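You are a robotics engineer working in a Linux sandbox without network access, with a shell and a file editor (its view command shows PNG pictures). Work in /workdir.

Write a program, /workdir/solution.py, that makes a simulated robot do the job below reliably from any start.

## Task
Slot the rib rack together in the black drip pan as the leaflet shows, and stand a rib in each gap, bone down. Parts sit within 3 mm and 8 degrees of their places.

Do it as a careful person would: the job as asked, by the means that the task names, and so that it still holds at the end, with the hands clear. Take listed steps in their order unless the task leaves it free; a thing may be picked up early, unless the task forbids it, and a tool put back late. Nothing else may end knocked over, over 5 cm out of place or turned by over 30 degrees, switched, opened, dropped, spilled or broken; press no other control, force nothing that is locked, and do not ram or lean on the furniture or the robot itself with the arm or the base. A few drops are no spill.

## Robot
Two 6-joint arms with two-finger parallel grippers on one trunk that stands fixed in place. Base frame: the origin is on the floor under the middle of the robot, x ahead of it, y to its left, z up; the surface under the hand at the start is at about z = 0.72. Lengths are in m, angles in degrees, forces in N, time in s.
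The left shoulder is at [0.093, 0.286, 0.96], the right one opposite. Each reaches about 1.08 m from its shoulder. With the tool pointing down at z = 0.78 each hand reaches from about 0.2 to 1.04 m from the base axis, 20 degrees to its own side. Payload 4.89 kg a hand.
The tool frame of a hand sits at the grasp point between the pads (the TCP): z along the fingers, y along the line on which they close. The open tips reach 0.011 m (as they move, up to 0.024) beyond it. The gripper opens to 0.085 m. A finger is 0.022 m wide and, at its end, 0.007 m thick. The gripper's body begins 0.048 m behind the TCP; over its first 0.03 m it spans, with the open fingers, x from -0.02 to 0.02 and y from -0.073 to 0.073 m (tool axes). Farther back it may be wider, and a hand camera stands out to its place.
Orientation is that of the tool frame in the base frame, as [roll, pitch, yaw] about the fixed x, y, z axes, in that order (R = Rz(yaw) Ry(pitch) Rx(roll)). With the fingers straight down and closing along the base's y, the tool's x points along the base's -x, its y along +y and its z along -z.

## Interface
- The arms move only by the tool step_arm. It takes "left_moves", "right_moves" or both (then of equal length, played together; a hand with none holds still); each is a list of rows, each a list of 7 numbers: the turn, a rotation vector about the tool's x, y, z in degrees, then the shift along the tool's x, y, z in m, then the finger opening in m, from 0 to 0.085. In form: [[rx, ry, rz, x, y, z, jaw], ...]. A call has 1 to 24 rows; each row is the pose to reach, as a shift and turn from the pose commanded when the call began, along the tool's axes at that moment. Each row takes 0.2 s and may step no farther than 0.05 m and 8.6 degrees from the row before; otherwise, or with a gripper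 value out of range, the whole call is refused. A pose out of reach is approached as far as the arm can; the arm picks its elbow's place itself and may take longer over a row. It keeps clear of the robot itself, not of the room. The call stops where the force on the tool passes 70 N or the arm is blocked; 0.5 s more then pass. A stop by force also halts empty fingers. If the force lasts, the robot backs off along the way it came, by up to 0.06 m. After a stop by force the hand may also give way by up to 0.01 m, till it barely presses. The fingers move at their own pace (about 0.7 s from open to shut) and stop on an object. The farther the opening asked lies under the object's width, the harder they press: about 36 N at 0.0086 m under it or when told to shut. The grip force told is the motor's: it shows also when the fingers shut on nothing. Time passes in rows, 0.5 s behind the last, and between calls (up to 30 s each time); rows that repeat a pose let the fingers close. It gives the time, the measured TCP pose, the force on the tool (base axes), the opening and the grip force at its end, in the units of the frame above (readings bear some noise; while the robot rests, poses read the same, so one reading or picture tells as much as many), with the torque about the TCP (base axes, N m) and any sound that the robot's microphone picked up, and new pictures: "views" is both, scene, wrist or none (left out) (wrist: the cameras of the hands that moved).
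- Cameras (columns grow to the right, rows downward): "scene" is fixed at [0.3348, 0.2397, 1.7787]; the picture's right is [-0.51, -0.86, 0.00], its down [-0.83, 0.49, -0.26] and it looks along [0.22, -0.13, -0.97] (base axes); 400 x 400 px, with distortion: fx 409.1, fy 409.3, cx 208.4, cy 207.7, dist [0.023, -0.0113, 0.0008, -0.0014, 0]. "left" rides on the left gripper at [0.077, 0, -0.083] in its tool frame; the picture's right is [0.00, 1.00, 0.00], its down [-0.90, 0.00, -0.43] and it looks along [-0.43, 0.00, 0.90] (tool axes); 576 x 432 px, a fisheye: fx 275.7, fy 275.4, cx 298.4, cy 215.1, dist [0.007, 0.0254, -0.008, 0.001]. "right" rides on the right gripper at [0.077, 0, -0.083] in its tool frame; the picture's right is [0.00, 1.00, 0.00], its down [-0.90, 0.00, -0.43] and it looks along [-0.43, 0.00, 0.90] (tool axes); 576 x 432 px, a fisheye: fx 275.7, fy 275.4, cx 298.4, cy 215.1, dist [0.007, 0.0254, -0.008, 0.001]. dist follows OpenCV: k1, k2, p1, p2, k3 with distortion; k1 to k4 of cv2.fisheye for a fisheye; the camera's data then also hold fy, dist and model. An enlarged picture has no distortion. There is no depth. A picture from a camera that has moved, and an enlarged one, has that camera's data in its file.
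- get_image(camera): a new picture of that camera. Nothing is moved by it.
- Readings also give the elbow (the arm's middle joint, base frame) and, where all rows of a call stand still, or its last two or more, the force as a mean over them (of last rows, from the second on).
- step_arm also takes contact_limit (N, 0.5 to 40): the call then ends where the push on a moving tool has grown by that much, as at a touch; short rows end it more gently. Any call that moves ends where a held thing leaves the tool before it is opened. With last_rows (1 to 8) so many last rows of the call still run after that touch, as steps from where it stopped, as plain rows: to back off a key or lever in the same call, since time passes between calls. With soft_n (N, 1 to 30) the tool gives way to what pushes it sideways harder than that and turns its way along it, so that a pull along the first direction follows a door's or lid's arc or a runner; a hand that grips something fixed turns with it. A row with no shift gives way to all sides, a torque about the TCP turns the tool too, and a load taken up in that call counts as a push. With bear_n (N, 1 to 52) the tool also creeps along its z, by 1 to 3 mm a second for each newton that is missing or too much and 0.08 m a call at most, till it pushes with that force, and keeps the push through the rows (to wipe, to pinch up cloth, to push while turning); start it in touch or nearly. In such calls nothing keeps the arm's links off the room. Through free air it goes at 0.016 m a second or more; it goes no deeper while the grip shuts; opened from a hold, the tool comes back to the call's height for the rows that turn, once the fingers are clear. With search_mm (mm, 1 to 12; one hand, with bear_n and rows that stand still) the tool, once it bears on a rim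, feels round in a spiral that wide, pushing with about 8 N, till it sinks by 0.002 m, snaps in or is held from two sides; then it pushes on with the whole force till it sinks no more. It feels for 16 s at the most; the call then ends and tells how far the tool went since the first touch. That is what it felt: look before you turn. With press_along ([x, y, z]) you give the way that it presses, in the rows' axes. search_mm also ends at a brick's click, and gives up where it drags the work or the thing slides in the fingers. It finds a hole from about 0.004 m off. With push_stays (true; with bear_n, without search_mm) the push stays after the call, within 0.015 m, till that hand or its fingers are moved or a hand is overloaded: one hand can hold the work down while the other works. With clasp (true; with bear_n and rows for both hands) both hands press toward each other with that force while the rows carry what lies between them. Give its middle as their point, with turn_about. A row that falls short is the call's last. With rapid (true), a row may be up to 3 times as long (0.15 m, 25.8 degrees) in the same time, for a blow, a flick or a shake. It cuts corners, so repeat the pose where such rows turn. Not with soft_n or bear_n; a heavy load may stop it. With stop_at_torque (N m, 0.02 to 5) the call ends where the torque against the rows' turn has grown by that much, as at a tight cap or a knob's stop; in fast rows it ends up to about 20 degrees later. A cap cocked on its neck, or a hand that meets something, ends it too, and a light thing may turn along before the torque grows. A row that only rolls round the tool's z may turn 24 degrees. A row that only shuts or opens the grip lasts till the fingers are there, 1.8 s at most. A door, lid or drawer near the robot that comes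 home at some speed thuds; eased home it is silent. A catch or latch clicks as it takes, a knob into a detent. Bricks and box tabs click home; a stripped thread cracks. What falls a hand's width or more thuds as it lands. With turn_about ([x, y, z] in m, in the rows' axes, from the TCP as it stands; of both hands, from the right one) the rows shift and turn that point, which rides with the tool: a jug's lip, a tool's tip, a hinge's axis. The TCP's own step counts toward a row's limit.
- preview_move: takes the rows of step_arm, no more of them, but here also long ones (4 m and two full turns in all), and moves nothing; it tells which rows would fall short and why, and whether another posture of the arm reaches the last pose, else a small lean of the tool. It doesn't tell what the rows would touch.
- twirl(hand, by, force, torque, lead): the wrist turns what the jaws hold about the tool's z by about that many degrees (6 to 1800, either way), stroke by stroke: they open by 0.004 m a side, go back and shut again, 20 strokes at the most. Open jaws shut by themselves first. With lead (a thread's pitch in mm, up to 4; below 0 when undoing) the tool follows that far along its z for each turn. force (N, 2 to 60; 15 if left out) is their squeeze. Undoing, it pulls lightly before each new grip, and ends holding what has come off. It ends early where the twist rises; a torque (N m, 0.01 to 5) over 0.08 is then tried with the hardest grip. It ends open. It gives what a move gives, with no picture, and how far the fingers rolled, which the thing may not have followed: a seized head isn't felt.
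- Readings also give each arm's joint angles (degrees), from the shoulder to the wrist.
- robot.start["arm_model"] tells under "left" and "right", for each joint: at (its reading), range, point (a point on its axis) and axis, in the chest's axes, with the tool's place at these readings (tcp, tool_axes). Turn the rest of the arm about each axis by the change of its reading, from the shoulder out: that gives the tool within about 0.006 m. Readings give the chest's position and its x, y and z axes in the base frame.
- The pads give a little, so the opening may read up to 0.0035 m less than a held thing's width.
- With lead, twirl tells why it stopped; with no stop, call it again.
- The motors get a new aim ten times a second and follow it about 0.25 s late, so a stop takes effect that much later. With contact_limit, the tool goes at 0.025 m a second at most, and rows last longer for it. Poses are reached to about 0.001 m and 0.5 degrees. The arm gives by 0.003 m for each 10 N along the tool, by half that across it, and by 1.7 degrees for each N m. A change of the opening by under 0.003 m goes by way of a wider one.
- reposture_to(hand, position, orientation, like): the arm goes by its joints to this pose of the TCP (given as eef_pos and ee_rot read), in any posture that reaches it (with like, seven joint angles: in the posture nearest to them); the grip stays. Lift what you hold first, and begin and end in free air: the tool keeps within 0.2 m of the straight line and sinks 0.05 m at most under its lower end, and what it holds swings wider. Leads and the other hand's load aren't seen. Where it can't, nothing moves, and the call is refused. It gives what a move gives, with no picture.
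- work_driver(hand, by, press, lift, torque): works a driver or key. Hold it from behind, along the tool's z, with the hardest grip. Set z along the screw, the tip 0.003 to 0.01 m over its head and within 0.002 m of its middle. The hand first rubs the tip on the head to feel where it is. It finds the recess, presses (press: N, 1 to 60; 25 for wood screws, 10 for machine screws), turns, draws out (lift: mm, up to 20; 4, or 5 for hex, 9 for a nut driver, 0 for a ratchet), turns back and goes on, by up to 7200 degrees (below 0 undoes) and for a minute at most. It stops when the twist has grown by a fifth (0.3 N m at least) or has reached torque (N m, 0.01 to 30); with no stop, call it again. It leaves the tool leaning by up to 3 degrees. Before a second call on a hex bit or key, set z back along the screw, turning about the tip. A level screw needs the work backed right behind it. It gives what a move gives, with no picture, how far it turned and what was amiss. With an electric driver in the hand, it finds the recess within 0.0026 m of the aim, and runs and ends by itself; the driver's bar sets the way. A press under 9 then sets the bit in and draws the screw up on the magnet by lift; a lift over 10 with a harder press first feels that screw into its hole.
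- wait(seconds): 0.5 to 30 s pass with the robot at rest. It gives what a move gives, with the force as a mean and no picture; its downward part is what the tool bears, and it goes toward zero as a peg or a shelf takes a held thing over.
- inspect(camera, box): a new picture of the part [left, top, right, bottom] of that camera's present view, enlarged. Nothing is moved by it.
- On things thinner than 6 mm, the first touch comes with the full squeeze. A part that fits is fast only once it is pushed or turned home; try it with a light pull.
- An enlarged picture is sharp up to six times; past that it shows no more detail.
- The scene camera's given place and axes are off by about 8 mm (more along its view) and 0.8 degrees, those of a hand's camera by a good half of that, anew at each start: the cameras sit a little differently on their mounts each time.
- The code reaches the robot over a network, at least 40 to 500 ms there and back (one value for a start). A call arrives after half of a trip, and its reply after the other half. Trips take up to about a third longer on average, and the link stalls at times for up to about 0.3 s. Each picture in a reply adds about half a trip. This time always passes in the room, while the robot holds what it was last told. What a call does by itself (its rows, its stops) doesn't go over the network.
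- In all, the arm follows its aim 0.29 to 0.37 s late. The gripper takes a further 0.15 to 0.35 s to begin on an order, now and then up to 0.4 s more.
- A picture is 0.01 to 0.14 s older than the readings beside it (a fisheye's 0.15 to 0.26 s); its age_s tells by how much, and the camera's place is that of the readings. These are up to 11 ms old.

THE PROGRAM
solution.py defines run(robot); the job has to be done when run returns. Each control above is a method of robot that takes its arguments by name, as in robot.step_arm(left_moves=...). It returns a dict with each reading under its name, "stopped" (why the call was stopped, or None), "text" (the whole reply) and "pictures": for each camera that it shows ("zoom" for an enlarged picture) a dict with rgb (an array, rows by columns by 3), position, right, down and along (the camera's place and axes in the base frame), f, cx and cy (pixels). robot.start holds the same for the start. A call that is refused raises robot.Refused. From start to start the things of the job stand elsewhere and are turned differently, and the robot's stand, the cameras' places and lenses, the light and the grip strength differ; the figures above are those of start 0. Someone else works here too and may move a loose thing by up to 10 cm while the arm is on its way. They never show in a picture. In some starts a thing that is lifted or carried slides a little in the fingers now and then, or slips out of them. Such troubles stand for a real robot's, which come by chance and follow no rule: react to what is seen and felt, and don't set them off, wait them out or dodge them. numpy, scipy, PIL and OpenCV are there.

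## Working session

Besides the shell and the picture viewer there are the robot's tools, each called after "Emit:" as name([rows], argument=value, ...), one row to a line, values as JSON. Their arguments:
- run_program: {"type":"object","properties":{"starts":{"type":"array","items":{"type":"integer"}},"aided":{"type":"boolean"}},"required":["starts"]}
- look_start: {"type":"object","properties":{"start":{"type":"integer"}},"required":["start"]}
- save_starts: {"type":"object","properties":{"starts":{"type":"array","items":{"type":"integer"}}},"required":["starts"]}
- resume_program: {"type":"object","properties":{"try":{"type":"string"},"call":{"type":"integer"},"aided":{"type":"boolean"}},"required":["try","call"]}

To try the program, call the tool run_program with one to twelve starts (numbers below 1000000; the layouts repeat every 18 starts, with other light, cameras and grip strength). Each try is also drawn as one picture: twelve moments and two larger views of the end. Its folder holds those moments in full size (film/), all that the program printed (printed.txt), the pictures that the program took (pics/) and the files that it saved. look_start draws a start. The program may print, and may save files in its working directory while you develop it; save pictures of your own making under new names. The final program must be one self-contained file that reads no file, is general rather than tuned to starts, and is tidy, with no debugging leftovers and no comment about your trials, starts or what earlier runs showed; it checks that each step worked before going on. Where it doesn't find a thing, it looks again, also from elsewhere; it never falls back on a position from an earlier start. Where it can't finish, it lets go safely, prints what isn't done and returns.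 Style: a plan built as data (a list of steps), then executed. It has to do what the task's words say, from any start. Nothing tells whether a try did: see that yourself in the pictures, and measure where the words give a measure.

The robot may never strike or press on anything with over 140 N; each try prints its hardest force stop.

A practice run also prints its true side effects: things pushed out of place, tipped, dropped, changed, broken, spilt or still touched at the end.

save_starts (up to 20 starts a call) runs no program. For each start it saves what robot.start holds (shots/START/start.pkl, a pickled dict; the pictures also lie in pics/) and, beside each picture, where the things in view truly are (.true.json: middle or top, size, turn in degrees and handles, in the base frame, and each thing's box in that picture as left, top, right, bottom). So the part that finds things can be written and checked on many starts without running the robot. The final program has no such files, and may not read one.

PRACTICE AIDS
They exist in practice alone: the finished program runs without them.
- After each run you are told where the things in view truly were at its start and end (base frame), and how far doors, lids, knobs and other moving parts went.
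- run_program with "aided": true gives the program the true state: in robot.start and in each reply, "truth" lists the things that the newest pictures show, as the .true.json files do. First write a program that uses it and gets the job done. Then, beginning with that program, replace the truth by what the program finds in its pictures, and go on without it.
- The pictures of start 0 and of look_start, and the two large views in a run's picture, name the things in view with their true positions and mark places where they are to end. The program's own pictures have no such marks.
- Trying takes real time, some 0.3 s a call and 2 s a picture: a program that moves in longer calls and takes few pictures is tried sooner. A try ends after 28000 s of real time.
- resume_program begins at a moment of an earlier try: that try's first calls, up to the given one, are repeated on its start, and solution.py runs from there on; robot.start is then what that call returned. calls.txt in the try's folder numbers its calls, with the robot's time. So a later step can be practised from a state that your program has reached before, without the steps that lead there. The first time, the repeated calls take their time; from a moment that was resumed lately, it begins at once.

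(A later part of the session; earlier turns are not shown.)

View /workdir/runs/046_start279/film.png

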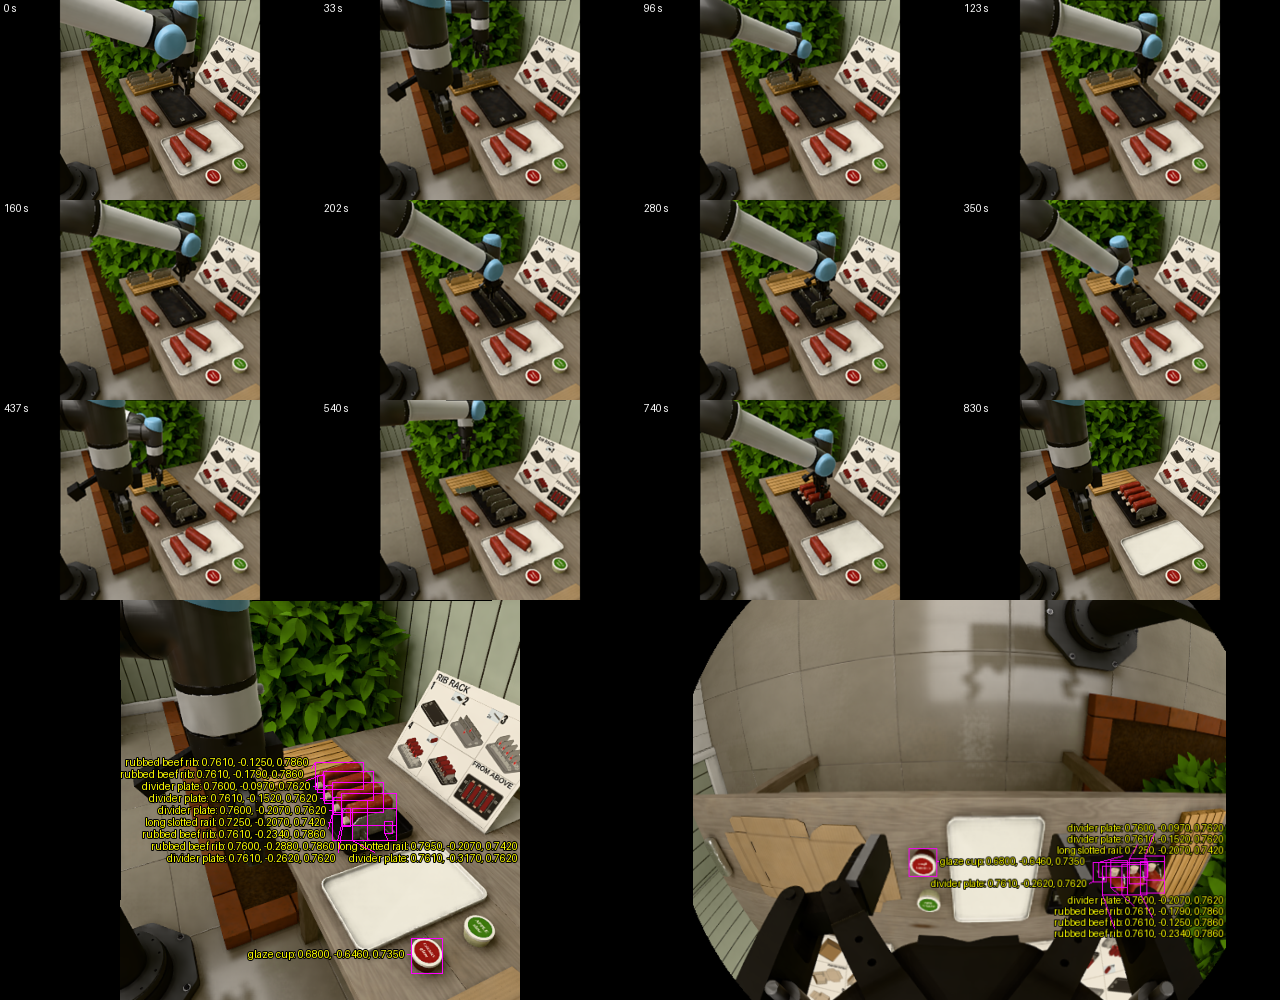

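```bash
cd /workdir/dev; cat > seq.py <<'E'
import sys,glob,os,re
import numpy as np, cv2
from PIL import Image
def imgs(run):
    d=glob.glob(f'/workdir/runs/{run}')[0]
    L=[l.split() for l in open(d+'/calls.txt')]
    return d,[(int(l[0]),float(l[1])) for l in L if l[3]=='get_image']
if len(sys.argv)==2:
    d,I=imgs(sys.argv[1]); out=[];p=0
    for n,t in I:
        out.append((f'\n[{n-p-1}] ' if n-p>4 else '')+str(n)); p=n
    print(' '.join(out).replace('\n','| '))
else:
    ims=[]
    for spec in sys.argv[1:]:
        run,ns=spec.split(':'); d,I=imgs(run)
        for n in ns.split(','):
            f=glob.glob(d+f'/pics/{int(n):03d}_*.png')[0]
            im=cv2.resize(np.array(Image.open(f).convert('RGB')),(384,288),interpolation=cv2.INTER_AREA)
            cv2.putText(im,d[-3:]+':'+n,(5,20),0,0.6,(255,255,0),2); ims.append(im)
    while len(ims)%4: ims.append(ims[0]*0)
    Image.fromarray(np.vstack([np.hstack(ims[i:i+4]) for i in range(0,len(ims),4)])).save('/tmp/m1.png')
E
for s in 279 280 286 290 282; do echo $s; python3 seq.py "046_start$s"; done
```

```text
279
3 5 7 9 11 13 16 18 20 22 24 26 29 31 33 35 37 39 | [6] 46 48 50 52 | [10] 63 65 67 | [6] 74 76 78 | [6] 85 | [10] 96 98 100 | [6] 107 | [10] 118 120 122 | [6] 129 | [11] 141 143 145 | [6] 152 | [10] 163 165 167 | [6] 174 | [10] 185 187 189 | [7] 197 199 201 203 205 207 209 211 213 215 217 219 223 225 227 | [9] 237 239 241 | [15] 257 259 261 263 265 267 269 271 273 275 277 279 283 285 287 | [18] 306 | [10] 317 319 321 323 325 327 329 331 333 335 337 | [6] 344 | [7] 352 354 356 | [6] 363 | [8] 372 374 376 | [6] 383 | [8] 392 394 396 | [6] 403 | [9] 413 415 417 419 421 423 425 427 | [7] 435 437 439 441 443 445
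280
3 5 7 9 11 13 16 18 20 22 24 26 28 30 32 34 36 38 | [6] 45 | [10] 56 58 60 | [6] 67 | [10] 78 80 82 | [6] 89 91 93 | [6] 100 | [10] 111 113 115 | [6] 122 | [10] 133 135 137 | [6] 144 | [17] 162 164 166 168 170 172 | [6] 179 | [16] 196 198 200 202 204 206 | [6] 213 | [11] 225 227 229 231 233 235 237 239 | [6] 246 | [7] 254 256 258 | [6] 265 | [9] 275 277 279 281 283 285 287 | [6] 294 | [6] 301 303 305 | [6] 312 314 316 318 | [9] 328 330 332 | [7] 340 342 344 346 348 350 352 354 | [7] 362 364 366 368 370 372
286
3 5 7 9 11 13 16 18 20 22 24 26 28 30 32 34 36 38 | [6] 45 47 49 51 | [10] 62 64 66 | [6] 73 75 77 | [6] 84 | [11] 96 98 100 | [6] 107 | [9] 117 119 121 | [5] 127 129 131 | [6] 138 | [11] 150 152 154 | [6] 161 | [18] 180 182 184 187 189 191 | [6] 198 | [19] 218 220 222 225 227 229 | [6] 236 | [10] 247 249 251 253 255 257 259 261 263 265 267 | [6] 274 | [7] 282 284 286 | [6] 293 295 297 299 301 303 305 | [6] 312 | [9] 322 324 326 | [6] 333 | [7] 341 343 345 | [7] 353 355 357 | [15] 373 | [7] 381 383 385 | [7] 393 395 397 399 401 403
290
3 5 7 9 11 13 16 18 20 22 24 26 28 30 32 34 36 38 | [6] 45 | [11] 57 59 61 | [6] 68 | [10] 79 81 83 | [7] 91 93 95 | [6] 102 | [10] 113 115 117 | [6] 124 | [11] 136 138 140 | [6] 147 | [17] 165 167 169 172 174 176 | [6] 183 | [19] 203 205 207 209 211 213 | [6] 220 | [11] 232 234 236 238 240 242 244 246 | [6] 253 | [8] 262 264 266 | [6] 273 | [9] 283 285 287 | [6] 294 | [8] 303 305 307 | [13] 321 323 325 327 329 | [6] 336 | [7] 344 346 348 350 352 354 356 358 | [7] 366 368 370 372 374 376
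282
3 5 7 9 11 13 16 18 20 22 24 26 28 30 32 34 36 38 | [6] 45 | [10] 56 58 60 | [6] 67 | [11] 79 81 83 | [6] 90 | [10] 101 103 105 | [6] 112 | [12] 125 127 129 | [6] 136 | [17] 154 156 158 161 163 165 | [6] 172 | [10] 183 185 187 | [13] 201 203 205 | [8] 214 216 218 220 222 224 | [6] 231 | [12] 244 246 248 250 252 254 256 258 260 262 264 | [6] 271 | [7] 279 281 283 | [7] 291 293 295 | [6] 302 | [8] 311 313 315 | [6] 322 | [7] 330 332 334 | [9] 344 346 348 | [6] 355 | [9] 365 367 369 371 373 375 377 379 | [7] 387 389 391 393 395 397
```

```bash
cd /workdir; cmp solution.py dev/good_046.txt && echo "solution = good_046"; cd dev; python3 seq.py 046_start279:189,197,203,239,257,263,285,306 046_start280:265,275,277,283 046_start286:286,293,295,301 046_start286:345,353,357,373
```

```text
solution = good_046Traceback (most recent call last):
  File "/workdir/dev/seq.py", line 18, in <module>
    f=glob.glob(d+f'/pics/{int(n):03d}_*.png')[0]
      ~~~~~~~~~~~~~~~~~~~~~~~~~~~~~~~~~~~~~~~~^^^
IndexError: list index out of range
```

View /tmp/m1.png

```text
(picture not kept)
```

```bash
cd /workdir; for s in 279 286; do ls runs/046_start$s/pics | grep png | tr '\n' ' '; echo; echo; done; cat runs/046_start279/pics/003_right.json | head -c 600
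```

```text
000_left.png 000_right.png 000_scene.png 003_right.png 006_right.png 008_right.png 011_right.png 013_right.png 016_right.png 020_left.png 022_left.png 025_left.png 027_left.png 030_left.png 032_left.png 036_right.png 039_right.png 041_right.png 044_right.png 046_right.png 048_right.png 058_right.png 060_right.png 063_right.png 065_right.png 079_right.png 081_right.png 084_right.png 093_right.png 095_right.png 098_right.png 106_right.png 119_right.png 121_right.png 123_right.png 131_right.png 143_right.png 146_right.png 148_right.png 156_right.png 169_right.png 171_right.png 173_right.png 181_right.png 193_right.png 195_right.png 198_right.png 205_right.png 217_right.png 219_right.png 221_right.png 230_right.png 232_right.png 234_right.png 237_right.png 239_right.png 241_right.png 243_right.png 245_right.png 247_right.png 249_right.png 252_right.png 254_right.png 259_left.png 261_left.png 263_left.png 273_left.png 276_left.png 278_left.png 295_right.png 297_right.png 299_right.png 302_right.png 304_right.png 306_right.png 308_right.png 310_right.png 312_right.png 314_right.png 316_right.png 319_right.png 323_left.png 325_left.png 327_left.png 348_right.png 359_right.png 361_right.png 363_right.png 366_right.png 368_right.png 370_right.png 372_right.png 374_right.png 376_right.png 378_right.png 380_right.png 388_right.png 396_right.png 398_right.png 400_right.png 407_right.png 417_right.png 419_right.png 421_right.png 428_right.png 438_right.png 440_right.png 442_right.png 449_right.png 460_right.png 462_right.png 464_right.png 466_right.png 468_right.png 470_right.png 472_right.png 474_right.png 482_right.png 484_right.png 486_right.png 488_right.png 491_right.png 493_right.png 

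000_left.png 000_right.png 000_scene.png 004_right.png 006_right.png 009_right.png 011_right.png 014_right.png 016_right.png 020_left.png 023_left.png 025_left.png 028_left.png 030_left.png 033_left.png 036_left.png 038_left.png 041_left.png 043_left.png 046_left.png 048_left.png 057_left.png 059_left.png 062_left.png 064_left.png 078_left.png 081_left.png 083_left.png 093_left.png 095_left.png 097_left.png 105_left.png 119_right.png 122_right.png 124_right.png 132_right.png 144_right.png 146_right.png 149_right.png 156_right.png 158_right.png 160_right.png 168_right.png 181_right.png 183_right.png 185_right.png 193_right.png 214_left.png 217_left.png 219_left.png 222_right.png 224_right.png 226_right.png 234_right.png 256_left.png 258_left.png 260_left.png 263_right.png 266_right.png 268_right.png 275_right.png 287_right.png 289_right.png 291_right.png 293_right.png 295_right.png 297_right.png 300_right.png 302_right.png 304_right.png 306_right.png 308_right.png 315_right.png 324_right.png 326_right.png 328_right.png 336_right.png 338_right.png 340_right.png 342_right.png 344_right.png 346_right.png 348_right.png 356_right.png 366_right.png 368_right.png 370_right.png 378_right.png 386_right.png 388_right.png 390_right.png 399_right.png 401_right.png 403_right.png 420_left.png 428_left.png 430_left.png 432_left.png 440_left.png 442_left.png 444_left.png 447_left.png 449_left.png 451_left.png 

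{"position": [0.6544, -0.3631, 1.0483], "right": [0.0001, 1.0, -0.0017], "down": [0.9029, 0.0006, 0.4299], "along": [0.4299, -0.0016, -0.9029], "f": 275.7, "cx": 298.4, "cy": 215.1, "fy": 275.4, "dist": [0.007, 0.0254, -0.008, 0.001], "model": "fisheye", "age_s": 0.202}
```

```bash
cd /workdir/dev; python3 - <<'E'
s=open('seq.py').read()
s=s.replace("""f=glob.glob(d+f'/pics/{int(n):03d}_*.png')[0]""","""fs=sorted(x for x in glob.glob(d+'/pics/*.png') if '/000_' not in x); assert len(fs)==len(I)
            f=fs[[c for c,_ in I].index(int(n))]""")
open('seq.py','w').write(s)
E
rm /tmp/m1.png; python3 seq.py 046_start279:189,197,203,239,257,263,285,306 046_start280:265,275,277,283 046_start286:286,293,295,301 046_start286:345,353,357,373
```

```text
(no output)
```

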